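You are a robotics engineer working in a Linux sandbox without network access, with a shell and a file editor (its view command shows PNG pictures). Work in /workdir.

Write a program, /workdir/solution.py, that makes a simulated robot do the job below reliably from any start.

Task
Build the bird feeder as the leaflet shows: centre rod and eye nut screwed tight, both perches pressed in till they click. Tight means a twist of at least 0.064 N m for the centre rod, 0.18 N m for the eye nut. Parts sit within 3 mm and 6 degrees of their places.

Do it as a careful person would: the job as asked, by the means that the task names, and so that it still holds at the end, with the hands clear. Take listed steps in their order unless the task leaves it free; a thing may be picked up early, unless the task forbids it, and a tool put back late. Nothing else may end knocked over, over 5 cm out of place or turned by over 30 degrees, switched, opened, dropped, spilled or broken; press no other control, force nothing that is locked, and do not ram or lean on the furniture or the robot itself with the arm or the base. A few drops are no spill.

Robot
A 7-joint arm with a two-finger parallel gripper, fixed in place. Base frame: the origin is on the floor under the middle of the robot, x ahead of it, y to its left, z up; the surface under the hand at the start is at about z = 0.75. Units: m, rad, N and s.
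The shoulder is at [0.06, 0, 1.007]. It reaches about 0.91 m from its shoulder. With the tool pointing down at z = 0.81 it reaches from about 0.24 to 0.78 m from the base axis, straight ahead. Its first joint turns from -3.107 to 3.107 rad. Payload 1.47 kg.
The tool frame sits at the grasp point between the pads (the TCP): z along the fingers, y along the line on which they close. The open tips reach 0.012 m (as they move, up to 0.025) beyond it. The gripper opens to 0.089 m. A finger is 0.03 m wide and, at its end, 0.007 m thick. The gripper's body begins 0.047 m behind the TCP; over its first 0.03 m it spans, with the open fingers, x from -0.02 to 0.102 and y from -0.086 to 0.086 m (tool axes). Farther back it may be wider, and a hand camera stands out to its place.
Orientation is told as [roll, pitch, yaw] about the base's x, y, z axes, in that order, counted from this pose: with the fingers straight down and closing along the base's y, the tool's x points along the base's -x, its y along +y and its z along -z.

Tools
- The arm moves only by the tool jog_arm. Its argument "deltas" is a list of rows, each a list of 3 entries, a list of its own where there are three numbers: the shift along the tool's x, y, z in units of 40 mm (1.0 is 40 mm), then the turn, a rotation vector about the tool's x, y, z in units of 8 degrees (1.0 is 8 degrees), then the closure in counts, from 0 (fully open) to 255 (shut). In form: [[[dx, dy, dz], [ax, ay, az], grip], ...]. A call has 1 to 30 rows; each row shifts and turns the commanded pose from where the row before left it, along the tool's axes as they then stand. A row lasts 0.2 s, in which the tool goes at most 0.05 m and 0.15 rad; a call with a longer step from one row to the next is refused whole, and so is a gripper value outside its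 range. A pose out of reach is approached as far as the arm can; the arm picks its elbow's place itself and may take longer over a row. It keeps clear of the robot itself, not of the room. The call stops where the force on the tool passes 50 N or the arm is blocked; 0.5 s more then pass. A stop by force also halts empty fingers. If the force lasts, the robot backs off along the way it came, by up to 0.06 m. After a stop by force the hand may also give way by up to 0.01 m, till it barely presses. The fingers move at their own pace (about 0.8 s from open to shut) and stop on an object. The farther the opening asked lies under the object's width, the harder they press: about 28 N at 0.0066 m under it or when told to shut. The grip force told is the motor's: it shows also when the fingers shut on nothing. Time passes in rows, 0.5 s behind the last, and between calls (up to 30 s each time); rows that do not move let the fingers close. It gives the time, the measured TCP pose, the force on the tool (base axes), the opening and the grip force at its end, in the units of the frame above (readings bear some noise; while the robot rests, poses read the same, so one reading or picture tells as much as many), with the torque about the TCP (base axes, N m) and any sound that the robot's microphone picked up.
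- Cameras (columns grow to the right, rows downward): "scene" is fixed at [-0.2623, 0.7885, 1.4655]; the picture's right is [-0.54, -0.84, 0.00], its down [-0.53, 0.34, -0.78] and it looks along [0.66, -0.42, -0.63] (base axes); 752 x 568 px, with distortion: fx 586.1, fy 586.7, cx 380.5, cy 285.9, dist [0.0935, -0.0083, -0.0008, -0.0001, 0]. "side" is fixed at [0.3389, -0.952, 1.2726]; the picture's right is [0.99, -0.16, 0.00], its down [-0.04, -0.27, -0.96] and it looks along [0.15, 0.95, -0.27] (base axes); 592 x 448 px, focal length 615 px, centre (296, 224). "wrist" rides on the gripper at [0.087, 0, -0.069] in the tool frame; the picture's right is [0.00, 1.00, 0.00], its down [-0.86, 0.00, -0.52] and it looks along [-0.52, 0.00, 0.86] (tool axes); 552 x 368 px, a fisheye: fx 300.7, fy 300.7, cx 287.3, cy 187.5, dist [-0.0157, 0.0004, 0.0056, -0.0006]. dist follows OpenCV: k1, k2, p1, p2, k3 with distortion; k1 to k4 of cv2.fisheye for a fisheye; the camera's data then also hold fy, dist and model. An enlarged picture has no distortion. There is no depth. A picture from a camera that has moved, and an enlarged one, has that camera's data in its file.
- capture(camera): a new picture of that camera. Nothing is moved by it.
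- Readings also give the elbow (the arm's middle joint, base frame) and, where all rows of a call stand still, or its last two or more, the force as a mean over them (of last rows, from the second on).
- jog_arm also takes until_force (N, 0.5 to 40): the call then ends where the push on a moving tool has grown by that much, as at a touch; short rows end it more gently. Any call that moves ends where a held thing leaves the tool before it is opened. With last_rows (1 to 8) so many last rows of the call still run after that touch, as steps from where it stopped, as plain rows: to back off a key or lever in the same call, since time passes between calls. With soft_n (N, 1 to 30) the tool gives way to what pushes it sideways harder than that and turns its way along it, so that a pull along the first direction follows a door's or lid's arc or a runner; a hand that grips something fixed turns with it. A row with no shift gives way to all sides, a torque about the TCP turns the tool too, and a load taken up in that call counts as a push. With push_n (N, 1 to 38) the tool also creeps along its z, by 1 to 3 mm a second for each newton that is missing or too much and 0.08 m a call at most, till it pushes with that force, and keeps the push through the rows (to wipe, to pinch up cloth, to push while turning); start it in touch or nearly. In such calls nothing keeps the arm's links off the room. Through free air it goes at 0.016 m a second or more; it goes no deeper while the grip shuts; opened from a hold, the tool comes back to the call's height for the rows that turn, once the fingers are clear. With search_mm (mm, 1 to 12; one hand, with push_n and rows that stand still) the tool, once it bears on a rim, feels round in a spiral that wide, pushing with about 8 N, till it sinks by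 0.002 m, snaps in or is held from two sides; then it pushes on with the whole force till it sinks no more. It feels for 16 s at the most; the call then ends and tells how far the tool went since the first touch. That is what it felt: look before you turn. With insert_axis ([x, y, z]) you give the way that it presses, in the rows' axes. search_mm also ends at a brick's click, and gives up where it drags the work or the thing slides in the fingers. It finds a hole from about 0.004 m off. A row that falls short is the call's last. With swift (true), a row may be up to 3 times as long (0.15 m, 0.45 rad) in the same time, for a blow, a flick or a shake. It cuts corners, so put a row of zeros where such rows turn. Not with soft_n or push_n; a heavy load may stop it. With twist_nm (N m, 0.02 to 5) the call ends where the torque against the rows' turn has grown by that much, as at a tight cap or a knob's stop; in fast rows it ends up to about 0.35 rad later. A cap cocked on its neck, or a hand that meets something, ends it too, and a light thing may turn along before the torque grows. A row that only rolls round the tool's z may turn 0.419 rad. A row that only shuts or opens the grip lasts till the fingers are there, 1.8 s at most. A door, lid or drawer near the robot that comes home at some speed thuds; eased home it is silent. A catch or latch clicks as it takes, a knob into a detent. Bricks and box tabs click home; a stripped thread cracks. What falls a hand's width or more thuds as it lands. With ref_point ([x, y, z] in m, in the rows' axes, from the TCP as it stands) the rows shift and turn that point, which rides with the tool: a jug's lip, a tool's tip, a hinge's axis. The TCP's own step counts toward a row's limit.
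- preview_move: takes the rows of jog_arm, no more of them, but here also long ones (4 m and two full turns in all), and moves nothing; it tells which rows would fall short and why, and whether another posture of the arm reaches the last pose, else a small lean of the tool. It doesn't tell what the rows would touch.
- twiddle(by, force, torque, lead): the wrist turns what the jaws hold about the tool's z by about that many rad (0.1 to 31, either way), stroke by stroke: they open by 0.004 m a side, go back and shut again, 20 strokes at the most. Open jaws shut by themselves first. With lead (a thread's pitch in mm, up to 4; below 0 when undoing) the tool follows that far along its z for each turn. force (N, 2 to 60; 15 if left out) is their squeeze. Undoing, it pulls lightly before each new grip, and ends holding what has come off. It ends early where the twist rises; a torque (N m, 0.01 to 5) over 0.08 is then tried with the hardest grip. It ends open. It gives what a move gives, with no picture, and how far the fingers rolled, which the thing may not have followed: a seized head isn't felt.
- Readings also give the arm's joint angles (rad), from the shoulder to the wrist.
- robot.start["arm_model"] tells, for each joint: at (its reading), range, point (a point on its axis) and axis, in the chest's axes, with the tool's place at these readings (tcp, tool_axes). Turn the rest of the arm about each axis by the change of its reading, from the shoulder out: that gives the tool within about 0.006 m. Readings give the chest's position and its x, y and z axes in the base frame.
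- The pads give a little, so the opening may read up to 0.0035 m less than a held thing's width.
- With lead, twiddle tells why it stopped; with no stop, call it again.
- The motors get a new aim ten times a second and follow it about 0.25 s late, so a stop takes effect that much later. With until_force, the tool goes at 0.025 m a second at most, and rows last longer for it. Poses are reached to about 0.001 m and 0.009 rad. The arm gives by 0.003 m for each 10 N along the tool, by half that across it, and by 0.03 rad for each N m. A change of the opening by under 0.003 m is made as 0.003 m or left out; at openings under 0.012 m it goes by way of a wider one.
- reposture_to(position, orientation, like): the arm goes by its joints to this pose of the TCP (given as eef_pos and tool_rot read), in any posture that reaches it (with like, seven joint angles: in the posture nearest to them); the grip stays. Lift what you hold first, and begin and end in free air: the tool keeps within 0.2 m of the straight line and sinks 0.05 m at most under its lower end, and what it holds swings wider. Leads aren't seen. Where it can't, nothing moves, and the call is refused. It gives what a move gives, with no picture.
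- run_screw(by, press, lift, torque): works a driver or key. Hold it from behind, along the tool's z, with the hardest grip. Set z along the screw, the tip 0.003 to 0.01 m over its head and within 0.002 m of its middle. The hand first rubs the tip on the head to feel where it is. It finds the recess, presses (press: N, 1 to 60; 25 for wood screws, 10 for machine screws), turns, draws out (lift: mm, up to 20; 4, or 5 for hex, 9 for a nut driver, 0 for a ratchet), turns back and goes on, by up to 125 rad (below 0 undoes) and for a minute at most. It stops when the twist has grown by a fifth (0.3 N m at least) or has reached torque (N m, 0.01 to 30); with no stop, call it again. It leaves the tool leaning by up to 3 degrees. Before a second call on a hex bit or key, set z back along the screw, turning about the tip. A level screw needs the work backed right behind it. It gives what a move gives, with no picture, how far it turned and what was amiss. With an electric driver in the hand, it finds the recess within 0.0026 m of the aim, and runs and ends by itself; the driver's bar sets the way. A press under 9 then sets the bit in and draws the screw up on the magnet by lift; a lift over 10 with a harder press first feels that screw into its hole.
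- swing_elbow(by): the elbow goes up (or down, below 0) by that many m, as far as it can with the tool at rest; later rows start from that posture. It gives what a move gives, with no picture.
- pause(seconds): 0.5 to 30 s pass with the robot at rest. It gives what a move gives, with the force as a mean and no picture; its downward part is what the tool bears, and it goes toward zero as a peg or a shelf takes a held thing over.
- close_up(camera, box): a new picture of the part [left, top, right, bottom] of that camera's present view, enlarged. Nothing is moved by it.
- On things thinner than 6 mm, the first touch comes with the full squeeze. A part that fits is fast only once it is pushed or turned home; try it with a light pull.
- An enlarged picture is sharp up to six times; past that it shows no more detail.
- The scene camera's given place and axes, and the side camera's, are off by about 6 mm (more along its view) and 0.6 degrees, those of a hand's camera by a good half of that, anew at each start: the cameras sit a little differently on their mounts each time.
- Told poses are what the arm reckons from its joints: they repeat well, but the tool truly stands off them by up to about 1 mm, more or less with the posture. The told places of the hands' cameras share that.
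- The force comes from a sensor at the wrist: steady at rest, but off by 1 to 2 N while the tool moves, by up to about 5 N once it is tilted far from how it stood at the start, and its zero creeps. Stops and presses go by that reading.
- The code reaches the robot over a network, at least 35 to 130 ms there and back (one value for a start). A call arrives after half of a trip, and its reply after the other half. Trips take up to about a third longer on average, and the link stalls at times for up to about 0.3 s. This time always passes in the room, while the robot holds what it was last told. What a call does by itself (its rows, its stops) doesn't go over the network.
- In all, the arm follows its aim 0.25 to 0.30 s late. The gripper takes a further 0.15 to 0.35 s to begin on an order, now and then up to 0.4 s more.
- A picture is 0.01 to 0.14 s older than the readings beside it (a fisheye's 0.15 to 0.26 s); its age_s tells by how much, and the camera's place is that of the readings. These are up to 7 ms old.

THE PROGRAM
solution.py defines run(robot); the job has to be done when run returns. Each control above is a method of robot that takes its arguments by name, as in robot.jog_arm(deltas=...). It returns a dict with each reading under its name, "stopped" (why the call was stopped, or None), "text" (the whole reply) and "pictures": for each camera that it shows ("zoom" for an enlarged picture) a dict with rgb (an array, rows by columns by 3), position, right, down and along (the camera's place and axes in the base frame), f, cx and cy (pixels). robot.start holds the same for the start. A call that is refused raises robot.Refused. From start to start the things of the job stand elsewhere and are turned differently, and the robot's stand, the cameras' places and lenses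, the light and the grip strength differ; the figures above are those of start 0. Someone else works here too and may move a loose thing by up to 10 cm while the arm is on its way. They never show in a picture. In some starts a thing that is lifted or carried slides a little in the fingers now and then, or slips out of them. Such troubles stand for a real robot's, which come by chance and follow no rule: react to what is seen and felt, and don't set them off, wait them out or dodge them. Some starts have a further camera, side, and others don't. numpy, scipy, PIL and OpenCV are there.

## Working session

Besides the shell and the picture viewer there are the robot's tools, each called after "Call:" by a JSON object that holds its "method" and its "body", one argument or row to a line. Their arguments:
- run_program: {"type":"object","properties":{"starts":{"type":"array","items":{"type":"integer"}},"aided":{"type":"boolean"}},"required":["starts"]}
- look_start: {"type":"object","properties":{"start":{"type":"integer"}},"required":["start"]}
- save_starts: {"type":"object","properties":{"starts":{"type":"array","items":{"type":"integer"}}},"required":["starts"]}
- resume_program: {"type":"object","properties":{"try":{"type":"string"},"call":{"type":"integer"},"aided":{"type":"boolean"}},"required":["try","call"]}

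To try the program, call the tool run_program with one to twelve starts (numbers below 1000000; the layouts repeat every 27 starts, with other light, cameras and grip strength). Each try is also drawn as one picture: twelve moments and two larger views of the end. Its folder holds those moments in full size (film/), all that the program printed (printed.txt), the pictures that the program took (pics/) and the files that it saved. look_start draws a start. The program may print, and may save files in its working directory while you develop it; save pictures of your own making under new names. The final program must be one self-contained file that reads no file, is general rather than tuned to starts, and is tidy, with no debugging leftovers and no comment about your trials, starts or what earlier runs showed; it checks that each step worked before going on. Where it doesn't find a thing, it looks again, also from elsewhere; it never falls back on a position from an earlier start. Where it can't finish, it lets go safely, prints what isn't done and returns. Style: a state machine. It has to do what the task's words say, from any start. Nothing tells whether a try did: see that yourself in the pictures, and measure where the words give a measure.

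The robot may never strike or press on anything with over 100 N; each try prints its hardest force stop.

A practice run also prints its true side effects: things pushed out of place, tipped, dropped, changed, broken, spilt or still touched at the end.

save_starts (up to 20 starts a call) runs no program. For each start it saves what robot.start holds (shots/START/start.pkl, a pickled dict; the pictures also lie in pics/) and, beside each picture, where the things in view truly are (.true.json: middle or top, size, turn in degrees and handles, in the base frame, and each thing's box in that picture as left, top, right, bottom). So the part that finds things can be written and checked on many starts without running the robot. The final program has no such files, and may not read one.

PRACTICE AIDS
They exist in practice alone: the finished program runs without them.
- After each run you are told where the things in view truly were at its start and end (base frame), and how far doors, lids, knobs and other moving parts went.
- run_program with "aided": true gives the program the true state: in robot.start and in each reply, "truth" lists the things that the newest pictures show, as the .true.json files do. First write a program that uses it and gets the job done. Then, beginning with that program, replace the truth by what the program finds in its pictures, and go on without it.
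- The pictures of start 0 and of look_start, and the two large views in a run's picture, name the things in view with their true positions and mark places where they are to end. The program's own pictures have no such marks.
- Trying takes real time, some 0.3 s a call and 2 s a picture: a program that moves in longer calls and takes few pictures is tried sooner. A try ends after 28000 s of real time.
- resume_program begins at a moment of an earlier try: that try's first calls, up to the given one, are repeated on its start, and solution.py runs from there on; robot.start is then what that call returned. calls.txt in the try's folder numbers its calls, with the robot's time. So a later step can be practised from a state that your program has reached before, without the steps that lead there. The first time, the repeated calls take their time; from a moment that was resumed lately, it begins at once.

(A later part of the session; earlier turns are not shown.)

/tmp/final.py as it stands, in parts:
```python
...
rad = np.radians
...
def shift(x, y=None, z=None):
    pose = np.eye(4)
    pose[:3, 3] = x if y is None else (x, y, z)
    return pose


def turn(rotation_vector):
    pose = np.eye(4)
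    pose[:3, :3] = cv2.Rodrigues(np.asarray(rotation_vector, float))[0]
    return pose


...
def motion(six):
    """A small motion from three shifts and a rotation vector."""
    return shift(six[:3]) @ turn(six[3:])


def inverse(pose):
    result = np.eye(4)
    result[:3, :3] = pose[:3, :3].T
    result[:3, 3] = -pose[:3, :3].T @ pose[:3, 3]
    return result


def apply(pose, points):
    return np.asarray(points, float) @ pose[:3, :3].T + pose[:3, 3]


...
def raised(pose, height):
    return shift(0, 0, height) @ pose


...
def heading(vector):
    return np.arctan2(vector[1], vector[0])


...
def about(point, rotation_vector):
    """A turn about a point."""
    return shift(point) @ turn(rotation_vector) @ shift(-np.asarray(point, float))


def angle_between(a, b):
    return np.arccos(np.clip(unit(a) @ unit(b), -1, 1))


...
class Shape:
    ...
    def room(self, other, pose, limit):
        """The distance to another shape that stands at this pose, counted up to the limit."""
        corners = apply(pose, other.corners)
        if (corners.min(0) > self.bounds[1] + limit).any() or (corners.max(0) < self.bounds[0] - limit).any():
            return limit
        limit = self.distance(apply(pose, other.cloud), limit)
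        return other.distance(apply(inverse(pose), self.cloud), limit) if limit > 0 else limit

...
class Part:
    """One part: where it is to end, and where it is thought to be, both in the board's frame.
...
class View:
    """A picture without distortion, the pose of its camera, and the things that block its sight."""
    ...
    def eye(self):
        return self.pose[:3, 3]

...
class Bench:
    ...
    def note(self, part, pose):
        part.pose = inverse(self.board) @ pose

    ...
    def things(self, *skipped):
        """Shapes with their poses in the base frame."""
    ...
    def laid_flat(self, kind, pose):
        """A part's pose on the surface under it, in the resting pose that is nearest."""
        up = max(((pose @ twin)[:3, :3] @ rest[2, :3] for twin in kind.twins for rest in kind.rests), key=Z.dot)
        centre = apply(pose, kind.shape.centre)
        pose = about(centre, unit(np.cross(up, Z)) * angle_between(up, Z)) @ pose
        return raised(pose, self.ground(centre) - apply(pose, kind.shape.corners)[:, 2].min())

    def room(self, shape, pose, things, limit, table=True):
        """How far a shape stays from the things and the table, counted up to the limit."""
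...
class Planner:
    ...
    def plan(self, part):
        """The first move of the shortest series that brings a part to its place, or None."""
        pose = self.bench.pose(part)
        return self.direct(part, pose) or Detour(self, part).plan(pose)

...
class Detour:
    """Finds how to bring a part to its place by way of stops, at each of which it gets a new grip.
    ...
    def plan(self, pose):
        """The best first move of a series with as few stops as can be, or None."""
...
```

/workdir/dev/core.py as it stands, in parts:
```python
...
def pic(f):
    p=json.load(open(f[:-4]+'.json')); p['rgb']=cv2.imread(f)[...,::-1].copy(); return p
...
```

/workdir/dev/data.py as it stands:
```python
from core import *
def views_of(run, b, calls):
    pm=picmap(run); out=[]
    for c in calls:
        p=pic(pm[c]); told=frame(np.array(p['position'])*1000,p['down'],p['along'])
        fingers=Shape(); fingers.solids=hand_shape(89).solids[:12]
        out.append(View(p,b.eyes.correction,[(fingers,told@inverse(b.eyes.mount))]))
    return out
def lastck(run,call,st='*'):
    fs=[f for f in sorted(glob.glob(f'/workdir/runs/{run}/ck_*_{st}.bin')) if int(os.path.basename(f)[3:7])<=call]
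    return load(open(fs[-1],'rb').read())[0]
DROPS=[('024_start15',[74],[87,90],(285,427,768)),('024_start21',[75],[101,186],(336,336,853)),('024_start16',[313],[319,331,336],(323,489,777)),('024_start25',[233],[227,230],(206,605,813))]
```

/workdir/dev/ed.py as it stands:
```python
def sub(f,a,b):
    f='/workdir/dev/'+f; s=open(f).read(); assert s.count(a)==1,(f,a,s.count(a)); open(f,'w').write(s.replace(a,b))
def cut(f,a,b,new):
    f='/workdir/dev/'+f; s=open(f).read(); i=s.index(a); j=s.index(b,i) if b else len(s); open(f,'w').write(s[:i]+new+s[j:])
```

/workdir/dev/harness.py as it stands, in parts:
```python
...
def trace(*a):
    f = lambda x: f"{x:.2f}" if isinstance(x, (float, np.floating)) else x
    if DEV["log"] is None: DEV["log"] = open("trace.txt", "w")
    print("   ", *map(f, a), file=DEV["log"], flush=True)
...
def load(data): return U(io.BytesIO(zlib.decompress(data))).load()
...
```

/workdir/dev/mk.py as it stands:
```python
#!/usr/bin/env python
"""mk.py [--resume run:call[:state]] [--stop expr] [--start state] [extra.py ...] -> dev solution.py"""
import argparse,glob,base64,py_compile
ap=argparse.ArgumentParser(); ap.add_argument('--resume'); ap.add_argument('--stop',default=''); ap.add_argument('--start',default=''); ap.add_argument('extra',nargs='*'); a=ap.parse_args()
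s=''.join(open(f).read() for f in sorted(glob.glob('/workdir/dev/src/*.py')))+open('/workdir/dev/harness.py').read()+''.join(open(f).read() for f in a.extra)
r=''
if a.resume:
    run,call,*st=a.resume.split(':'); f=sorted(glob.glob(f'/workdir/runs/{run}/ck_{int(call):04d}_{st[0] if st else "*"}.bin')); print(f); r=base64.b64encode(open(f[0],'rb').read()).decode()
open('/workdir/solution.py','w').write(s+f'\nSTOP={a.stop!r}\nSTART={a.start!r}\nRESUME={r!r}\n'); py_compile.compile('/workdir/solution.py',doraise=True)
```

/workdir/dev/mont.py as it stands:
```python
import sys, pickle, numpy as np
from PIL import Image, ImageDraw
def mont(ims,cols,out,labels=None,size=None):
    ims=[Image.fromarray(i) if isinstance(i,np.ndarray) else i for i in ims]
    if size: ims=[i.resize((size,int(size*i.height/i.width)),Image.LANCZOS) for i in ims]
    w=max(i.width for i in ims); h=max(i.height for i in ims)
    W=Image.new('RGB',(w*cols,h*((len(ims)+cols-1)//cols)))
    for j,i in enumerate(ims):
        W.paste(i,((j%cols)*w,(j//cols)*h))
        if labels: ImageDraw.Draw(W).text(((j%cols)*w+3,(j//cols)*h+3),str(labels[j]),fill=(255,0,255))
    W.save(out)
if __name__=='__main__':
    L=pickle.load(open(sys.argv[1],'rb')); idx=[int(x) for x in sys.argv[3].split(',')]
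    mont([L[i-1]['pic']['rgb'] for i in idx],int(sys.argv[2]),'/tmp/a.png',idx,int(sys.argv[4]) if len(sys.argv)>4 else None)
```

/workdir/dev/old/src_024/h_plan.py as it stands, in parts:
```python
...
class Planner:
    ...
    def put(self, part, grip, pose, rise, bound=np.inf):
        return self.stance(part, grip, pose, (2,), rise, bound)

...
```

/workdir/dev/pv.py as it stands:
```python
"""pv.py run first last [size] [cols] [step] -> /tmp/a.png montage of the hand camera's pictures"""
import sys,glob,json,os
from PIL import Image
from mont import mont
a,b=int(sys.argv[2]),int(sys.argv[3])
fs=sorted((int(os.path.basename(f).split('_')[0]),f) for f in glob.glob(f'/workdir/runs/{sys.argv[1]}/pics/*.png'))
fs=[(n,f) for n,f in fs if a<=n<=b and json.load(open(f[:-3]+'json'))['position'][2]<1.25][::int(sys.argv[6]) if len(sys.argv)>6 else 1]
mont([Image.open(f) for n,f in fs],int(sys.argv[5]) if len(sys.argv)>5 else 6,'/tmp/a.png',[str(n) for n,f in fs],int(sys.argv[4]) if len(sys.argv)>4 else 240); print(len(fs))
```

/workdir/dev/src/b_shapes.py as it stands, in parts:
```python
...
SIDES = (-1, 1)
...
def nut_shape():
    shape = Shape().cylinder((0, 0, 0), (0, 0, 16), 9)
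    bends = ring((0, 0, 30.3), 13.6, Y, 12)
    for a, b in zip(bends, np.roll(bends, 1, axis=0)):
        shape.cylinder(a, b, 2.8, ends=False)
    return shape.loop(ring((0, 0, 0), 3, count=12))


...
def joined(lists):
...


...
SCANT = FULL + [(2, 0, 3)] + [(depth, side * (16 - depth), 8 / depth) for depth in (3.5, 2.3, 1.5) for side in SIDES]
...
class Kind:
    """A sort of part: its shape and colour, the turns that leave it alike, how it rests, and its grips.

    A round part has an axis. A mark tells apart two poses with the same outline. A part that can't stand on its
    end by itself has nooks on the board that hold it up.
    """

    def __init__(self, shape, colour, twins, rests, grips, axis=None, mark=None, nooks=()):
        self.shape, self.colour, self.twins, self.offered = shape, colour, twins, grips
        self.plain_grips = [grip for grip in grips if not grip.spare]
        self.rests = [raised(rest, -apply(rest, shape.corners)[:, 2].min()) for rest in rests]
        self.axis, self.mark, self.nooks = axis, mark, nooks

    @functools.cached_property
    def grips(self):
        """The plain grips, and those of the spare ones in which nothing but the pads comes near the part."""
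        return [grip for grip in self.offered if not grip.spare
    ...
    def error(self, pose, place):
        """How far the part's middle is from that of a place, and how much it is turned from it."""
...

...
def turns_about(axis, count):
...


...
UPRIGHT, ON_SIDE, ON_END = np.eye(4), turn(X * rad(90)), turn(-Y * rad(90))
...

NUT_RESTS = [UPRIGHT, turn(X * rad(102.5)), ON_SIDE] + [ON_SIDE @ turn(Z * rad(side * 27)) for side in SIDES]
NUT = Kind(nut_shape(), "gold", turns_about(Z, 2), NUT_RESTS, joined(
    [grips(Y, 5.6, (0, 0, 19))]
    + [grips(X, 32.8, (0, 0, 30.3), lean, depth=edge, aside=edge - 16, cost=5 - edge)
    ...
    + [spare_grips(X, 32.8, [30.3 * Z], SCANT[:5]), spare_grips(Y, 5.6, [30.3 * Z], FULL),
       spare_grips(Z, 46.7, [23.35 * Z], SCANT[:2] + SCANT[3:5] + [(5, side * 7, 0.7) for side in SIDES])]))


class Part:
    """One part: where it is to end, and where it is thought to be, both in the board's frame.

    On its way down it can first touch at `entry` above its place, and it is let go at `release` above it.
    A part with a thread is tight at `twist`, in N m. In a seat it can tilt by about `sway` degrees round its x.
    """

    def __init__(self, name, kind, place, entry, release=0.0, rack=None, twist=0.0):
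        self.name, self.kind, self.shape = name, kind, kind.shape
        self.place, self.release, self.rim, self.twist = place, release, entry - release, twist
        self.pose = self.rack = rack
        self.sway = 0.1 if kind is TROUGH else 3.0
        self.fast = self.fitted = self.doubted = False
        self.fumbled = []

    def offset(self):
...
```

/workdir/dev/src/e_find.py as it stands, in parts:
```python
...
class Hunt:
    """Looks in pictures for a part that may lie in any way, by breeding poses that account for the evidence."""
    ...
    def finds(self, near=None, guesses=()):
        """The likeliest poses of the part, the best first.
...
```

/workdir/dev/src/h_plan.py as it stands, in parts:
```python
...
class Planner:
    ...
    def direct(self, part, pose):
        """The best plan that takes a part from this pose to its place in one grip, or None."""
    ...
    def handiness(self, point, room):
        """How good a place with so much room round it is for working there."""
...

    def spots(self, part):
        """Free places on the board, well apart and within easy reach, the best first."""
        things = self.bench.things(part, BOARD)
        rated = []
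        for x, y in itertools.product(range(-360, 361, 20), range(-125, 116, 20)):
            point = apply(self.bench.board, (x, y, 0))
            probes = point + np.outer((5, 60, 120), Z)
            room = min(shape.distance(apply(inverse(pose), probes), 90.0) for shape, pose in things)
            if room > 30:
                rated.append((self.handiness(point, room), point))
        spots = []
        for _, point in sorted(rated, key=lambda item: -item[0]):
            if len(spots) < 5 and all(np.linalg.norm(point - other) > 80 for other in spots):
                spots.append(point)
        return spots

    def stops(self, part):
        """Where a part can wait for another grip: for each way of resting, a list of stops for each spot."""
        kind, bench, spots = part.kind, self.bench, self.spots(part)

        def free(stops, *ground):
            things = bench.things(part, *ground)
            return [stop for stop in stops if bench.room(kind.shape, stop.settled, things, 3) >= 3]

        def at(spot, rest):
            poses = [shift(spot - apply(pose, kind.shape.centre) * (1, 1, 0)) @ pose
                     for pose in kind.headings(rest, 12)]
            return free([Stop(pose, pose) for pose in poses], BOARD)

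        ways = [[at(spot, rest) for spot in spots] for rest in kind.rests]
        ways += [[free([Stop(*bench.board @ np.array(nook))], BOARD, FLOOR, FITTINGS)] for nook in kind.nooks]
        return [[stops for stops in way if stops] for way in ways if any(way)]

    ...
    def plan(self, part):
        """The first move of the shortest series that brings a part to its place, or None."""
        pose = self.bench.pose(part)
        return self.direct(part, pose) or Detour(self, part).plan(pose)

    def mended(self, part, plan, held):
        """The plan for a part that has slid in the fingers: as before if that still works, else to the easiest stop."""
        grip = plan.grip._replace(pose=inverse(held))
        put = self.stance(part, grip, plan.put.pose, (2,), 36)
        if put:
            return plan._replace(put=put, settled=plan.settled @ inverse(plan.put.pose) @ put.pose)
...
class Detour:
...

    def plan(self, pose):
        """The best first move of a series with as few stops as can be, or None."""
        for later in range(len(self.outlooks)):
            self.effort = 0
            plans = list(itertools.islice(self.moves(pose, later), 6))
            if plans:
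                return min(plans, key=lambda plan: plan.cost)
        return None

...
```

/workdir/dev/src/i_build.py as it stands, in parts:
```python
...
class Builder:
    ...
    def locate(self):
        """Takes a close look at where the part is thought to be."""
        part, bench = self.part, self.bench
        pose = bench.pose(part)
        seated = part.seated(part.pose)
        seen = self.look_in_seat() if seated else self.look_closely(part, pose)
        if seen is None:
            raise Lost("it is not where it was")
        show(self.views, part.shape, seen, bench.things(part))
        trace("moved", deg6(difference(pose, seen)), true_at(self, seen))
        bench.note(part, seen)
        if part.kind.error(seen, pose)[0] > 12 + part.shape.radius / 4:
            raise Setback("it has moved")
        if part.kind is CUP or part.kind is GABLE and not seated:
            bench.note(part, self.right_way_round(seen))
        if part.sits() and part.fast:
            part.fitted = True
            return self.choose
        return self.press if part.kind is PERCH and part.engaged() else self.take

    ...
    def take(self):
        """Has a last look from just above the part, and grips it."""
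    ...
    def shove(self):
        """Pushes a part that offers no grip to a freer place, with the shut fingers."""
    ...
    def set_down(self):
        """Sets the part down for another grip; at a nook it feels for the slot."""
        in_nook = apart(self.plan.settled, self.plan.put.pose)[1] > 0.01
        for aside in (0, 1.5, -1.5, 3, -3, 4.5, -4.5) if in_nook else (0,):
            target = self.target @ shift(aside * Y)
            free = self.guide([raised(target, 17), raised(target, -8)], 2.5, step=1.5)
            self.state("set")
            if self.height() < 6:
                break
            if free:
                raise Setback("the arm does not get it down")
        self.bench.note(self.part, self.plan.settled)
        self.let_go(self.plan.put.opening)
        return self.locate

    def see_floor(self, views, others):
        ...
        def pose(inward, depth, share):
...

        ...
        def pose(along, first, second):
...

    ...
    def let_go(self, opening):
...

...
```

```bash
cd /workdir/dev; cat src/f_world.py; sed -n '/def nut_shape/,/^def /p' src/b_shapes.py
```

```text
# ----------------------------------------------------------------------------------------------
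# The bench, and ways across it
# ----------------------------------------------------------------------------------------------
class Relief:
    """A map of how high things stand, which errs on the low side near their edges."""

    CELL, REACH = 3, np.array([600, 360])

    def __init__(self, board, things):
        self.board = board
        cells = np.stack(np.meshgrid(*[np.arange(-reach, reach, self.CELL) for reach in self.REACH], TABLE_TOP), -1)
        shares = first_hit(things, apply(board, 1e5 * Z), apply(board, cells.reshape(-1, 3))).reshape(cells.shape[:2])
        self.map = cv2.erode(board[2, 3] + TABLE_TOP + (1 - shares) * 1e5, np.ones((3, 3), np.uint8))

    def heights(self, points):
        local = apply(inverse(self.board), points)[..., :2]
        cells = (np.clip(local + self.REACH, 0, 2 * self.REACH - self.CELL) / self.CELL + 0.5).astype(int)
        return self.map[cells[..., 1], cells[..., 0]]


class Bench:
    """What is known of the things before the robot."""

    HEIGHT = 762.0

    def __init__(self):
        self.board = self.leaflet = None
        self.drift = np.eye(4)
        self.parts = kit()

    def pose(self, part):
        return self.board @ part.pose

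    def note(self, part, pose):
        part.pose = inverse(self.board) @ pose

    def follow_floor(self, pose):
        """Moves the board's frame along with the floor, which has some play, while all that is not on it stays."""
        back = inverse(pose) @ self.board
        self.board = pose
        self.drift, self.leaflet = back @ self.drift, None if self.leaflet is None else back @ self.leaflet
        for part in self.parts:
            part.rack = None if part.rack is None else back @ part.rack
            if part.pose is not None and not part.near(part.pose, part.place):
                part.pose = back @ part.pose

    def things(self, *skipped):
        """Shapes with their poses in the base frame."""
        if self.board is None:
            return []
        things = [(shape, self.board if shape is FLOOR else self.board @ self.drift)
                  for shape in (BOARD, FLOOR, FITTINGS) if shape not in skipped]
        things += [(part.shape, self.pose(part)) for part in self.parts
                   if part.pose is not None and part not in skipped]
        return things + ([] if self.leaflet is None else [(LEAFLET, self.board @ self.leaflet)])

    @property
    def level(self):
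        return self.HEIGHT if self.board is None else self.board[2, 3]

    def holds(self, points):
        """Whether points lie on the board or so near it that a part may be there."""
        local = apply(inverse(self.board), points)
        return (np.abs(local[..., 0]) < 560) & (np.abs(local[..., 1] - 45) < 295)

    def coloured(self, colour):
        """The shapes that have a colour."""
        shapes = [part.shape for part in self.parts if part.kind.colour == colour]
        return shapes + {"wood": [FLOOR], "grey": [FITTINGS], "blue": [FITTINGS]}.get(colour, [])

    def ground(self, point):
        """The height of the surface under a point."""
        x, y, _ = apply(inverse(self.board), point)
        top = FLOOR_TOP if abs(x) < 120 and abs(y) < 95 else 0 if abs(x) < 410 and abs(y + 5) < 165 else TABLE_TOP
        return self.level + top

    def laid_flat(self, kind, pose):
        """A part's pose on the surface under it, in the resting pose that is nearest."""
        up = max(((pose @ twin)[:3, :3] @ rest[2, :3] for twin in kind.twins for rest in kind.rests), key=Z.dot)
        centre = apply(pose, kind.shape.centre)
        pose = about(centre, unit(np.cross(up, Z)) * angle_between(up, Z)) @ pose
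        return raised(pose, self.ground(centre) - apply(pose, kind.shape.corners)[:, 2].min())

    def room(self, shape, pose, things, limit, table=True):
        """How far a shape stays from the things and the table, counted up to the limit."""
        if table:
            limit = min(limit, apply(pose, shape.corners)[:, 2].min() - self.level - TABLE_TOP)
        back = inverse(pose)
        for other, place in things:
            if limit <= 0:
                break
            limit = shape.room(other, back @ place, limit)
        return limit


class Pilot:
    """Takes the hand, and what it holds, across the bench."""

    CLEARANCES = (65.0, 100.0, 175.0, 235.0)

    def __init__(self, arm, bench):
        self.arm, self.bench = arm, bench
        self.load, self.held = None, None

    def bodies(self):
        """The shapes that ride with the tool, with their poses in its frame."""
        bodies = [(hand_shape(round(self.arm.gap)), np.eye(4))]
        return bodies + ([] if self.load is None else [(self.load.shape, self.held)])

    def room(self, tool, limit=15.0):
        things = self.bench.things(self.load)
        for shape, pose in self.bodies():
            limit = self.bench.room(shape, tool @ pose, things, limit)
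        return limit

    def is_free(self, way):
        """Whether a way keeps its distance from all things, but for straight above its ends."""
        poses = steps(way, 12.0, 0.12)
        gone = np.cumsum([0] + [np.linalg.norm((b - a)[:2, 3]) + 100 * apart(a, b)[1]
                                for a, b in itertools.pairwise(poses)])
        first, last = (min(self.room(pose), 4) - 1.5 for pose in (poses[0], poses[-1]))
        needs = np.minimum(12.0, np.minimum(first + 0.2 * gone, last + 0.2 * (gone[-1] - gone)))
        return all(self.room(pose, need + 0.1) >= need for pose, need in zip(poses, needs) if need > 0)

    def overhead(self, pose, clearance):
        """A pose above this one with all that the arm carries so high over the board, if the arm reaches it."""
        lowest = min(apply(pose @ place, shape.corners)[:, 2].min() for shape, place in self.bodies())
        return self.arm.over(pose, self.bench.level + clearance - lowest)

    def ways(self, start, goal):
        if np.linalg.norm((goal - start)[:2, 3]) < 50 and apart(start, goal)[1] < 0.5:
            yield [goal]
        across = self.arm.route(start, goal)
        for clearance in self.CLEARANCES[self.load is None:]:
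            yield [self.overhead(pose, clearance) for pose in [start, *across]] + [goal]
        middle = shift(np.append(400 * unit((start + goal)[:2, 3]), self.bench.level + 300))
        for turned in (start, goal):
            middle[:3, :3] = turned[:3, :3]
            if self.arm.kinematics.solve(middle) is not None:
                across = self.arm.route(start, middle) + self.arm.route(middle, goal)
                yield [self.overhead(pose, self.CLEARANCES[2]) for pose in [start, *across]] + [goal]

    def can_stand(self, tool, room):
        return self.arm.kinematics.solve(tool) is not None and self.room(tool, room) >= room

    def open_to(self, gap):
        """Sets the opening of the empty fingers, higher up if they have no room for it here."""
        arm, things, height = self.arm, self.bench.things(), 0
        hands = [hand_shape(round(opening)) for opening in np.linspace(arm.gap, gap, 4)[1:]]
        while height < 120 and any(self.bench.room(hand, raised(arm.aim, height), things, 3) < 3 for hand in hands):
            height += 20
        if height:
            arm.rise(height)
        arm.set_gap(gap)

    def travel(self, goal):
        start = self.arm.aim
        for way in self.ways(start, goal):
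            if self.is_free([start, *way]):
                if len(way) > 1 and self.room(way[-2], 20) >= 20:
                    self.arm.move(*way[:-1])
                    self.arm.untwist()
                    way = way[-1:]
                return self.arm.move(*way)
        raise Setback("there is no free way")


def nut_shape():
    shape = Shape().cylinder((0, 0, 0), (0, 0, 16), 9)
    bends = ring((0, 0, 30.3), 13.6, Y, 12)
    for a, b in zip(bends, np.roll(bends, 1, axis=0)):
        shape.cylinder(a, b, 2.8, ends=False)
    return shape.loop(ring((0, 0, 0), 3, count=12))


def tip_depth(gap):
```

```bash
cd /workdir/dev; cat > t35.py <<'EOF'
from data import *
def nutck(run):
    for f in sorted(glob.glob(f'/workdir/runs/{run}/ck_*_take.bin')):
        b=load(open(f,'rb').read())[0]
        if b.part.name=='eye nut': return b
for run,n,calls in (('027_start9','031_start2709',[921,926]),('024_start15','031_start2715',[1550,1553])):
    fs=sorted(glob.glob(f'/workdir/runs/{run}/ck_*_take.bin'))
    b=load(open(fs[-1],'rb').read())[0]; part=b.bench.parts[-1]; b.part=part
    for p in b.bench.parts[:-1]: p.pose=p.place
    part.fumbled=[]
    vs=[]
    for c in calls:
        vs.append(View(pic(f'/workdir/runs/{n}/pics/{c:03d}_zoom.png'),np.eye(4),[]))
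    P=Hunt(part,vs,b.bench).finds()[0].pose
    print(run,apply(P,part.shape.centre),P[2,:3],np.degrees(angle_between(P[:3,2],Z)))
    P=b.bench.laid_flat(part.kind,P); print(P[2,:3])
    b.bench.note(part,P)
    for k in range(5):
        t=time.time(); d=Detour(b.planner,part); pl=b.planner.plan(part)
        print('   ',f'{time.time()-t:.1f}s cost {pl.cost:.1f}',pl.final,pl.grip.spare,pl.grip.width,np.array(pl.grip.point),'lean',[round(np.degrees(angle_between((s.pose@pl.grip.pose)[:3,2],-Z))) for s in (pl.take,pl.put)],'up',pl.put.pose[2,:3],'at',apply(inverse(b.bench.board)@pl.put.pose,part.shape.centre),apply(pl.put.pose,part.shape.centre),round(np.degrees(heading(pl.put.pose[:3,2]))),pl.take.opening)
        if pl.final: break
        b.bench.note(part,pl.settled)
EOF
grep -n "def pic" -A8 core.py; python3 t35.py
```

```text
48:def picmap(run):
49-    """dev call number -> picture file (pictures that the program asked for)"""
50-    d=sorted(glob.glob(f'/workdir/runs/{run}*'))[0]
51-    calls=[int(l.split()[0]) for l in open(d+'/replies.txt') if l.split()[1] in ('close_up','capture')]
52-    fs=sorted((f for f in glob.glob(d+'/pics/*.png') if not os.path.basename(f).startswith('000')),key=lambda f:int(os.path.basename(f).split('_')[0]))
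53-    assert len(fs)==len(calls),(len(fs),len(calls))
54-    return dict(zip(calls,fs))
55:def pic(f):
56-    p=json.load(open(f[:-4]+'.json')); p['rgb']=cv2.imread(f)[...,::-1].copy(); return p
57-Plan.__new__.__defaults__=(None,)
027_start9 [ 57.12 555.33 769.57] [-0.    0.98 -0.22] 102.52359946440123
[ 0.    0.98 -0.22]
    2.6s cost 8.4 False False 32.8 [ 0.   0.  30.3] lean [37, 65] up [0. 0. 1.] at [-259.97 -124.99   23.3 ] [ 58.77 553.47 784.99] 0 49
    0.4s cost 0.0 True False 5.6 [ 0  0 19] lean [0, 0] up [-0. -0.  1.] at [  0.   -0.  168.8] [331.16 459.11 930.87] 158 22
024_start15 [ 72.8  472.46 765.2 ] [-0.08 -0.98 -0.19] 100.7698323242805
[ 0.   -0.98 -0.22]
    1.1s cost 8.9 False False 32.8 [ 0.   0.  30.3] lean [68, 35] up [0. 0. 1.] at [-320.03 -125.     23.3 ] [ 88.91 457.42 786.3 ] 0 49
    0.4s cost 0.0 True False 5.6 [ 0  0 19] lean [0, 0] up [-0. -0.  1.] at [ -0.   -0.  168.8] [403.44 318.69 931.35] -37 22
```

```bash
cd /workdir/dev; cat > t36.py <<'EOF'
from data import *
def desc(b,part,pl):
    if pl is None: return 'None'
    return f"cost {pl.cost:.1f} {pl.final} w{pl.grip.width} {np.array(pl.grip.point)} lean {[round(np.degrees(angle_between((s.pose@pl.grip.pose)[:3,2],-Z))) for s in (pl.take,pl.put)]} up {pl.put.pose[2,:3]} at {apply(pl.put.pose,part.shape.centre).round()} hd {round(np.degrees(heading(pl.put.pose[:3,2])))}"
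if __name__=='__main__':
  for run,n,calls in (('027_start9','031_start2709',[921,926]),('024_start15','031_start2715',[1550,1553])):
    fs=sorted(glob.glob(f'/workdir/runs/{run}/ck_*_take.bin'))
    b=load(open(fs[-1],'rb').read())[0]; part=b.bench.parts[-1]; b.part=part
    for p in b.bench.parts[:-1]: p.pose=p.place
    part.fumbled=[]
    vs=[View(pic(f'/workdir/runs/{n}/pics/{c:03d}_zoom.png'),np.eye(4),[]) for c in calls]
    P=b.bench.laid_flat(part.kind,Hunt(part,vs,b.bench).finds()[0].pose); print(run,np.degrees(heading(P[:3,2])),b.bench.drift[:3,3])
    c=apply(P,part.shape.centre)
    for dz,tilt,roll in ((0,0,0),(-0.5,0,0),(-1,0,0),(-1.5,0,0),(-2,0,0),(0,2,0),(0,-2,0),(0,0,3)):
        Q=raised(about(c,P[:3,0]*rad(tilt)+P[:3,2]*rad(roll))@P,dz); b.bench.note(part,Q)
        print(dz,tilt,roll,desc(b,part,b.planner.plan(part)))
EOF
python3 t36.py; python3 pv.py 031_start2709 690 816 200 8
```

```text
027_start9 150.67051798378873 [ 0.09  1.18 -0.03]
0 0 0 cost 8.4 False w32.8 [ 0.   0.  30.3] lean [37, 65] up [0. 0. 1.] at [ 59. 553. 785.] hd 0
-0.5 0 0 cost 8.8 False w32.8 [ 0.   0.  30.3] lean [37, 65] up [0. 0. 1.] at [ 59. 553. 785.] hd 0
-1 0 0 cost 5.5 False w18 [ 0  0 -3] lean [12, 0] up [ 0. -1.  0.] at [ 59. 553. 771.] hd 0
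-1.5 0 0 cost 5.8 False w18 [ 0  0 -3] lean [12, 0] up [ 0. -1.  0.] at [ 59. 553. 771.] hd 0
-2 0 0 cost 6.3 False w18 [ 0  0 -3] lean [12, 0] up [ 0. -1.  0.] at [ 59. 553. 771.] hd 0
0 2 0 cost 8.8 False w32.8 [ 0.   0.  30.3] lean [39, 65] up [0. 0. 1.] at [ 59. 553. 785.] hd 0
0 -2 0 cost 7.9 False w32.8 [ 0.   0.  30.3] lean [42, 58] up [0. 0. 1.] at [ 59. 553. 785.] hd 0
0 0 3 cost 5.5 False w18 [ 0  0 -3] lean [13, 0] up [ 0. -1.  0.] at [ 59. 553. 771.] hd 0
024_start15 -178.63287679702472 [0. 0. 0.]
0 0 0 cost 8.9 False w32.8 [ 0.   0.  30.3] lean [68, 35] up [0. 0. 1.] at [ 89. 457. 786.] hd 0
-0.5 0 0 cost 10.3 False w32.8 [ 0.   0.  30.3] lean [68, 35] up [0. 0. 1.] at [ 89. 457. 786.] hd 0
-1 0 0 cost 6.1 False w18 [ 0  0 -3] lean [13, 0] up [ 0. -1.  0.] at [ 89. 457. 772.] hd 150
-1.5 0 0 cost 7.2 False w18 [ 0  0 -3] lean [13, 0] up [ 0. -1.  0.] at [ 89. 457. 772.] hd 150
-2 0 0 cost 7.9 False w18 [ 0  0 -3] lean [13, 0] up [ 0. -1.  0.] at [ 89. 457. 772.] hd 150
0 2 0 cost 8.4 False w32.8 [ 0.   0.  30.3] lean [66, 35] up [0. 0. 1.] at [ 89. 457. 786.] hd 0
0 -2 0 cost 9.7 False w32.8 [ 0.   0.  30.3] lean [63, 42] up [0. 0. 1.] at [ 89. 457. 786.] hd 0
0 0 3 cost 5.9 False w18 [ 0  0 -3] lean [13, 0] up [ 0. -1.  0.] at [ 89. 457. 772.] hd 150
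37
```

```bash
cd /workdir/dev; cat > e.py <<'EOF'
from ed import *
f='src/b_shapes.py'
sub(f, '''    end by itself has nooks on the board that hold it up.
    """

    def __init__(self, shape, colour, twins, rests, grips, axis=None, mark=None, nooks=()):
''', '''    end by itself has nooks on the board that hold it up. It may be found in a shaky rest, but is not left in one.
    """

    def __init__(self, shape, colour, twins, rests, grips, axis=None, mark=None, nooks=(), shaky=()):
''')
sub(f, '''        self.rests = [raised(rest, -apply(rest, shape.corners)[:, 2].min()) for rest in rests]
''', '''        self.rests = [raised(rest, -apply(rest, shape.corners)[:, 2].min()) for rest in (*rests, *shaky)]
        self.steady_rests = self.rests[:len(rests)]
''')
sub(f, '''NUT_RESTS = [UPRIGHT, turn(X * rad(102.5)), ON_SIDE] + [ON_SIDE @ turn(Z * rad(side * 27)) for side in SIDES]
NUT = Kind(nut_shape(), "gold", turns_about(Z, 2), NUT_RESTS, joined(
''', '''NUT = Kind(nut_shape(), "gold", turns_about(Z, 2), [UPRIGHT, turn(X * rad(102.5))], joined(
''')
sub(f, '''SCANT[:2] + SCANT[3:5] + [(5, side * 7, 0.7) for side in SIDES])]))
''', '''SCANT[:2] + SCANT[3:5] + [(5, side * 7, 0.7) for side in SIDES])]),
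    shaky=[ON_SIDE @ turn(Z * roll) for roll in rad([0, -27, 27])])
''')
sub(f, '''    A part with a thread is tight at `twist`, in N m. In a seat it can tilt by about `sway` degrees round its x.
''', '''    A part with a thread is tight at `twist`, in N m. In a seat it can tilt by about `sway` degrees round its x.
    It keeps the grips that have failed on it, and the places where it has been set down for another grip.
''')
sub(f, '''        self.fumbled = []
''', '''        self.fumbled, self.visited = [], []
''')
f='src/h_plan.py'
sub(f, '''        """Free places on the board, well apart and within easy reach, the best first."""
''', '''        """Free places on the board, well apart, within easy reach and not tried again and again, the best first."""
''')
sub(f, '''                rated.append((self.handiness(point, room), point))
''', '''                visits = sum(np.linalg.norm((point - other)[:2]) < 70 for other in part.visited)
                rated.append((self.handiness(point, room) - 40 * max(visits - 1, 0), point))
''')
sub(f, '''for spot in spots] for rest in kind.rests]''', '''for spot in spots] for rest in kind.steady_rests]''')
sub(f, '''        """The first move of the shortest series that brings a part to its place, or None."""
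        pose = self.bench.pose(part)
        return self.direct(part, pose) or Detour(self, part).plan(pose)
''', '''        """The first move of the shortest series that brings a part to its place, or None.

        A part that is seen very nearly flat on the ground may also be taken as lying just so.
        """
        pose = self.bench.pose(part)
        flat = self.bench.laid_flat(part.kind, pose)
        poses = [pose] + [flat] * int(np.abs(apply(flat - pose, part.shape.corners)).max() < 2.5)
        return next(filter(None, (self.direct(part, pose) for pose in poses)), None) or Detour(self, part).plan(poses)
''')
sub(f, '''    def plan(self, pose):
        """The best first move of a series with as few stops as can be, or None."""
        for later in range(len(self.outlooks)):
''', '''    def plan(self, poses):
        """The best first move, from one of these poses, of a series with as few stops as can be; or None."""
        for later, pose in itertools.product(range(len(self.outlooks)), poses):
''')
f='src/i_build.py'
sub(f, '''        self.bench.note(self.part, self.plan.settled)
        self.let_go(self.plan.put.opening)
''', '''        self.bench.note(self.part, self.plan.settled)
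        self.part.visited.append(apply(self.plan.settled, self.part.shape.centre))
        self.let_go(self.plan.put.opening)
''')
sub(f, '''        if part.kind.error(seen, pose)[0] > 12 + part.shape.radius / 4:
''', '''        distance, angle = part.kind.error(seen, pose)
        if self.plan and angle > rad(20):
            part.fumbled.append(self.plan.grip.pose)
        if distance > 12 + part.shape.radius / 4:
''')
EOF
PYTHONPATH=. python3 e.py; sed -n 1,47p core.py; cat harness.py | head -120
```

```text
import glob,os
_d=os.path.dirname(os.path.abspath(__file__))
for _f in sorted(glob.glob(_d+'/src/*.py')):
    exec(compile(open(_f).read(),_f,'exec'))
exec(open(_d+'/harness.py').read())
def trace(*a): print('   ',*a)
def show(*a): pass
def ck(run,call,st='*'): return load(open(sorted(glob.glob(f'/workdir/runs/{run}/ck_{call:04d}_{st}.bin'))[0],'rb').read())[0]
import pickle,json,time,sys
from mont import mont
np.set_printoptions(suppress=True,linewidth=160,precision=2)
def draw(view,items,others=(),k=1,im=None,col=(0,255,255)):
    im=cv2.resize(view.rgb,None,fx=k,fy=k,interpolation=cv2.INTER_CUBIC) if im is None else im
    for sh,T in items:
        pr=Probes(sh,T,view,others,2)
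        for u in pr.pixels: cv2.circle(im,tuple(int(round(((a+0.5)*k-0.5)*8)) for a in u),7,col,-1,cv2.LINE_AA,3)
    return im
def truth(i):
    T={}
    for f in glob.glob(f'/workdir/shots/{i%27}/pics/*.true.json'):
        for x in json.load(open(f))['things']: T[(x['name'],tuple(x['centre']))]=x
    return list(T.values())
def trueboard(i):
    t=truth(i); rod=[x for x in t if 'rod' in x['name']][0]; pe=[x for x in t if 'perch' in x['name']][0]
    B=turn(Z*rad(pe['yaw'])); B[:3,3]=np.array(rod['centre'])*1000-B[:3,:3]@[-175,-105,0]; B[2,3]=762; return B
def startof(i): return pickle.load(open(f'/workdir/shots/{i}/start.pkl','rb'))
def deg6(d): return (np.array(d)*[1,1,1,57.3,57.3,57.3]).round(2)
def pfit(fn,p,obs,psig=2.0,its=4,tsig=(3,3,3,.025,.025,.025)):
    """obs: list of (views, pose)"""
    from scipy.optimize import least_squares
    p=np.array(p,float); Ts=[o[1] for o in obs]; n=len(p)
    for it in range(its):
        data=[]; sh=fn(p); shs=[fn(p+0.01*e) for e in np.eye(n)]
        for k,(o,T) in enumerate(zip(obs,Ts)):
          for v in o[0]:
            pr=Probes(sh,T,v,(),14); of,w=pr.nearest([6,4,2,2,2,2,2,2][it]); eye=apply(inverse(T),v.eye); lines=sh.outline(eye)
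            d=lines[:,1]-lines[:,0]; t=np.clip(((pr.points[:,None]-lines[:,0])*d).sum(2)/((d*d).sum(1)+1e-12),0,1)
            idx=np.linalg.norm(lines[:,0]+t[...,None]*d-pr.points[:,None],axis=2).argmin(1); t=t[np.arange(len(idx)),idx][:,None]
            pts=lambda L_:L_[idx,0]*(1-t)+L_[idx,1]*t
            Jp=np.array([((v.project(apply(T,pts(s.outline(eye))))-pr.pixels)*pr.across).sum(1)/0.01 for s in shs]).T
            data.append((k,of,w,pr.slopes,Jp))
        def res(x):
            return np.concatenate([np.sqrt(w)*(o-J@x[n+6*k:n+6+6*k]-Jp@x[:n]) for (k,o,w,J,Jp) in data]+[x[:n]/psig,x[n:]/np.tile(tsig,len(obs))])
        x=least_squares(res,np.zeros(n+6*len(obs)),loss='cauchy',f_scale=[2,1.5,.7,.7,.7,.7,.7,.7][it]).x
        p=p+x[:n]; Ts=[T@motion(x[n+6*k:n+6+6*k]) for k,T in enumerate(Ts)]
    print(fn.__name__,p.round(2),np.median(abs(res(x))).round(2))
    return p,Ts
# ---------------- development harness ----------------
import base64, io, pickle, zlib, os, traceback
np.set_printoptions(suppress=True, linewidth=200, precision=2)
DEV = {"calls": 0, "n": 0, "robot": None, "log": None, "b": None}
def deg6(d): return (np.array(d) * [1, 1, 1, 57.3, 57.3, 57.3]).round(2)
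def trace(*a):
    f = lambda x: f"{x:.2f}" if isinstance(x, (float, np.floating)) else x
    if DEV["log"] is None: DEV["log"] = open("trace.txt", "w")
    print("   ", *map(f, a), file=DEV["log"], flush=True)
def show(views, shape, pose, others=()):
    for v in views:
        im = v.rgb.copy()
        for u in Probes(shape, pose, v, others, 2).pixels: cv2.circle(im, tuple(int(round(a * 8)) for a in u), 7, (0, 255, 255), -1, cv2.LINE_AA, 3)
        DEV["n"] += 1; cv2.imwrite(f"show_{DEV['calls']:04d}_{DEV['n']:03d}.jpg", im[..., ::-1])
ALWAYS = False
def true_at(b, pose):
    """true middle of the part less the believed one, in board axes, counted from the true floor"""
    if "truth" not in DEV: return ""
    c = apply(pose, b.part.shape.centre)
    word = {"first gable wall": "gable", "second gable wall": "gable", "first trough board": "trough", "second trough board": "trough"}.get(b.part.name, b.part.name.split()[-1])
    ts = [t for t in DEV["truth"] if word in t["name"]]; fl = [t for t in DEV["truth"] if "floor" in t["name"]]
    if not ts or not fl: return "no truth"
    t = min(ts, key=lambda t: np.linalg.norm(np.array(t["centre"]) * 1000 - c))
    off = np.array(fl[0]["centre"]) * 1000 - apply(b.bench.board, (0, 0, 16))
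    return f"TRUE {((np.array(t['centre']) * 1000 - off - c) @ b.bench.board[:3, :3]).round(1)} tilt {t.get('tilt')}/{np.degrees(angle_between(pose[:3, 2], Z)):.0f}"
class Proxy:
    def __init__(s, robot): s._r = robot; s.start = robot.start; s.Refused = robot.Refused
    def __getattr__(s, name):
        def call(**k):
            DEV["calls"] += 1
            r = getattr(s._r, name)(**k)
            if "truth" in r and "pictures" in r and r["pictures"]: DEV["truth"] = r["truth"] + [t for t in DEV.get("truth", []) if not any(u["name"] == t["name"] for u in r["truth"])]
            with open("replies.txt", "a") as f: print(DEV["calls"], name, {a: b for a, b in k.items() if a != "deltas"}, len(k.get("deltas", [])), r["text"][:1500].replace("\n", " | "), file=f)
            return r
        return call
def _named():
    g = globals(); d = {}
    for n, v in list(g.items()):
        if isinstance(v, (Kind, Shape)): d[n] = v
        if isinstance(v, Kind): d[n + ".shape"] = v.shape
    d["robot"] = DEV["robot"]; return d
class P(pickle.Pickler):
    def persistent_id(s, o):
        if isinstance(o, type) and o.__name__ in globals() and globals()[o.__name__] is o: return "class:" + o.__name__
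        return s.ids.get(id(o))
class U(pickle.Unpickler):
    def persistent_load(s, k): return globals()[k[6:]] if k.startswith("class:") else _named()[k]
View.__getstate__ = lambda s: {k: v for k, v in s.__dict__.items() if k not in ("smooth", "tones")}
def _set(s, d):
    s.__dict__.update(d); s.smooth = cv2.GaussianBlur(s.rgb.astype(np.float32), (0, 0), 0.8); s.tones = np.log(s.smooth + 25)
View.__setstate__ = _set
def dump(o):
    f = io.BytesIO(); p = P(f); p.ids = {id(v): k for k, v in _named().items()}; p.dump(o); return zlib.compress(f.getvalue(), 1)
Bench.drift = np.eye(4); Part.sway = 3.0
def load(data): return U(io.BytesIO(zlib.decompress(data))).load()
def on_state(b, state):
    name = state.__name__; part = b.part.name if b.part else ""
    trace(f"[{DEV['calls']}] t={b.arm.reply['clock']:.0f} {name} {part}")
    b.truth = DEV.get("truth")
    open(f"ck_{DEV['calls']:04d}_{name}.bin", "wb").write(dump((b, name, DEV["calls"])))
    if STOP and eval(STOP): raise SystemExit
def run(robot):
    DEV["robot"] = Proxy(robot)
    if RESUME:
        b, name, DEV["calls"] = load(base64.b64decode(RESUME)); state = getattr(b, START or name)
        for part, fresh in zip(b.bench.parts, kit()): part.rim, part.release = fresh.rim, fresh.release
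        if "patch" in globals(): patch(b)
    else:
        b = Builder(DEV["robot"]); state = b.find_board
    try:
        b.work(state)
    except SystemExit: pass
    except Exception: trace(traceback.format_exc()[-1200:]); print("CRASH")
    trace("end", b.arm.reply["clock"])
```

```bash
cd /workdir/dev; cat > e.py <<'EOF'
from ed import *
f='src/i_build.py'
sub(f, '''        if self.plan and angle > rad(20):
''', '''        if self.plan and np.sin(angle) > 0.35:
''')
sub(f, '''        """Takes a close look at where the part is thought to be."""
''', '''        """Takes a close look at where the part is thought to be. A grip after which it has toppled counts as failed."""
''')
sub('harness.py','Part.sway = 3.0','Part.sway = 3.0; Part.visited = []')
EOF
PYTHONPATH=. python3 e.py; ./strip.py /tmp/final.py; python3 t36.py; cat > t37.py <<'EOF'
# random loose poses of a part, with measuring errors at each stop: how many moves till the place?
from data import *
rng=np.random.default_rng(int(sys.argv[2])); name=sys.argv[1]; N=int(sys.argv[3])
runs=[os.path.basename(d) for d in sorted(glob.glob('/workdir/runs/029*')+glob.glob('/workdir/runs/030*')+glob.glob('/workdir/runs/027*'))]
res=[]
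for it in range(N):
    run=rng.choice(runs); b=None
    fs=[l for l in open(f'/workdir/runs/{run}/trace.txt') if f' take {name}' in l]
    if not fs: continue
    call=int(fs[0].split('[')[1].split(']')[0]); b=lastck(run,call,'take'); part=b.part; part.fumbled=[]; part.visited=[]; bench=b.bench
    while True:
        rest=part.kind.rests[rng.integers(len(part.kind.rests))]
        P=bench.board@shift(rng.uniform(-400,400),rng.uniform(-160,200),0)@turn(Z*rng.uniform(0,7))@rest
        P=shift(P[:3,3]-apply(P,part.shape.centre)*(1,1,1)+apply(P,part.shape.centre)*0+ (apply(P,part.shape.centre)-P[:3,3]))@P
        P=bench.laid_flat(part.kind,P); c=apply(P,part.shape.centre)
        if bench.room(part.shape,raised(P,1.5),bench.things(part),1,False)>=1 and np.linalg.norm(c[:2])<0.8e3: break
    out=[]; t=time.time(); start=(apply(inverse(bench.board),c).round(),P[2,:3].round(2))
    for k in range(12):
        c=apply(P,part.shape.centre); e=rng.normal(size=6)*(1.5,1.5,0.5,*(np.array([0.7,0.7,1.5])/part.shape.radius))
        P=shift(c)@motion(e)@shift(-c)@P; bench.note(part,P)
        pl=b.planner.plan(part)
        if pl is None:
            try:
                tool,way=b.planner.shove(part); out.append('shove'); P=bench.laid_flat(part.kind,shift(way)@P); continue
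            except Setback as e: out.append('STUCK'); break
        out.append(('F' if pl.final else 's')+('*' if pl.grip.spare else ''))
        if pl.final: break
        P=pl.settled; part.visited.append(apply(P,part.shape.centre))
    res.append(len(out))
    if len(out)>3 or out[-1]!='F': print(run,start,' '.join(out),f'{time.time()-t:.0f}s',flush=True)
print(name,collections.Counter(res))
EOF
nproc; timeout 500 python3 t37.py "eye nut" 1 40
```

```text
leftover 490         likeness = max(np.trace(place[:3, :3].T @ pose[:3, :3] @ twin[:3, :3]) for twin in self.twins)
undefined set()
2600 lines
027_start9 150.67051798378873 [ 0.09  1.18 -0.03]
0 0 0 cost 8.4 False w32.8 [ 0.   0.  30.3] lean [37, 65] up [0. 0. 1.] at [ 59. 553. 785.] hd 0
-0.5 0 0 cost 8.8 False w32.8 [ 0.   0.  30.3] lean [37, 65] up [0. 0. 1.] at [ 59. 553. 785.] hd 0
-1 0 0 cost 8.4 False w32.8 [ 0.   0.  30.3] lean [38, 65] up [0. 0. 1.] at [ 59. 553. 785.] hd 0
-1.5 0 0 cost 8.4 False w32.8 [ 0.   0.  30.3] lean [38, 65] up [0. 0. 1.] at [ 59. 553. 785.] hd 0
-2 0 0 cost 8.4 False w32.8 [ 0.   0.  30.3] lean [38, 65] up [0. 0. 1.] at [ 59. 553. 785.] hd 0
0 2 0 cost 8.8 False w32.8 [ 0.   0.  30.3] lean [39, 65] up [0. 0. 1.] at [ 59. 553. 785.] hd 0
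0 -2 0 cost 7.9 False w32.8 [ 0.   0.  30.3] lean [42, 58] up [0. 0. 1.] at [ 59. 553. 785.] hd 0
0 0 3 cost 8.4 False w32.8 [ 0.   0.  30.3] lean [38, 65] up [0. 0. 1.] at [ 59. 553. 785.] hd 0
024_start15 -178.63287679702472 [0. 0. 0.]
0 0 0 cost 8.9 False w32.8 [ 0.   0.  30.3] lean [68, 35] up [0. 0. 1.] at [ 89. 457. 786.] hd 0
-0.5 0 0 cost 10.3 False w32.8 [ 0.   0.  30.3] lean [68, 35] up [0. 0. 1.] at [ 89. 457. 786.] hd 0
-1 0 0 cost 8.9 False w32.8 [ 0.   0.  30.3] lean [67, 35] up [0. 0. 1.] at [ 89. 457. 786.] hd 0
-1.5 0 0 cost 8.9 False w32.8 [ 0.   0.  30.3] lean [67, 35] up [0. 0. 1.] at [ 89. 457. 786.] hd 0
-2 0 0 cost 8.9 False w32.8 [ 0.   0.  30.3] lean [67, 35] up [0. 0. 1.] at [ 89. 457. 786.] hd 0
0 2 0 cost 8.4 False w32.8 [ 0.   0.  30.3] lean [66, 35] up [0. 0. 1.] at [ 89. 457. 786.] hd 0
0 -2 0 cost 9.7 False w32.8 [ 0.   0.  30.3] lean [63, 42] up [0. 0. 1.] at [ 89. 457. 786.] hd 0
0 0 3 cost 8.9 False w32.8 [ 0.   0.  30.3] lean [68, 35] up [0. 0. 1.] at [ 89. 457. 786.] hd 0
2
029_start1087 (array([ 86., -43.,  25.]), array([-0.  ,  0.98, -0.22])) STUCK 5s
030_start1104 (array([104., -48.,  27.]), array([-0.,  1., -0.])) shove s s F 6s
027_start5 (array([-114.,   59.,   27.]), array([ 0.45,  0.89, -0.  ])) shove s s F 5s
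027_start25 (array([239., 182.,  -3.]), array([0.45, 0.89, 0.  ])) shove s s F 5s
029_start1092 (array([  44., -126.,    9.]), array([-0.45,  0.89, -0.  ])) shove s s F 4s
027_start25 (array([-260.,  197.,   -4.]), array([0.45, 0.89, 0.  ])) shove shove STUCK 16s
eye nut Counter({3: 14, 2: 11, 1: 8, 4: 4})
```

```bash
cd /workdir/dev; export OMP_NUM_THREADS=1 OPENBLAS_NUM_THREADS=1; (timeout 560 python3 t37.py "roof" 1 30 > /tmp/r1.txt 2>&1 &  (timeout 280 python3 t37.py "seed wedge" 1 30; timeout 280 python3 t37.py "second seed cup" 1 40) > /tmp/r2.txt 2>&1; wait); cat /tmp/r1.txt /tmp/r2.txt | cut -c1-200
```

```text
roof Counter({1: 20, 2: 7})
029_start1091 (array([-74.,  25.,  35.]), array([ 0.  ,  0.82, -0.57])) shove shove shove shove shove shove shove shove shove shove shove shove 32s
seed wedge Counter({1: 17, 2: 11, 3: 1, 12: 1})
second seed cup Counter({2: 22, 1: 14})
```

```bash
cd /workdir/dev; ./mk.py; rm -rf ../runs/022_start{19,24,4,9} ../runs/031_start27{03,05,16,21,26}/pics
```

```text
(no output)
```

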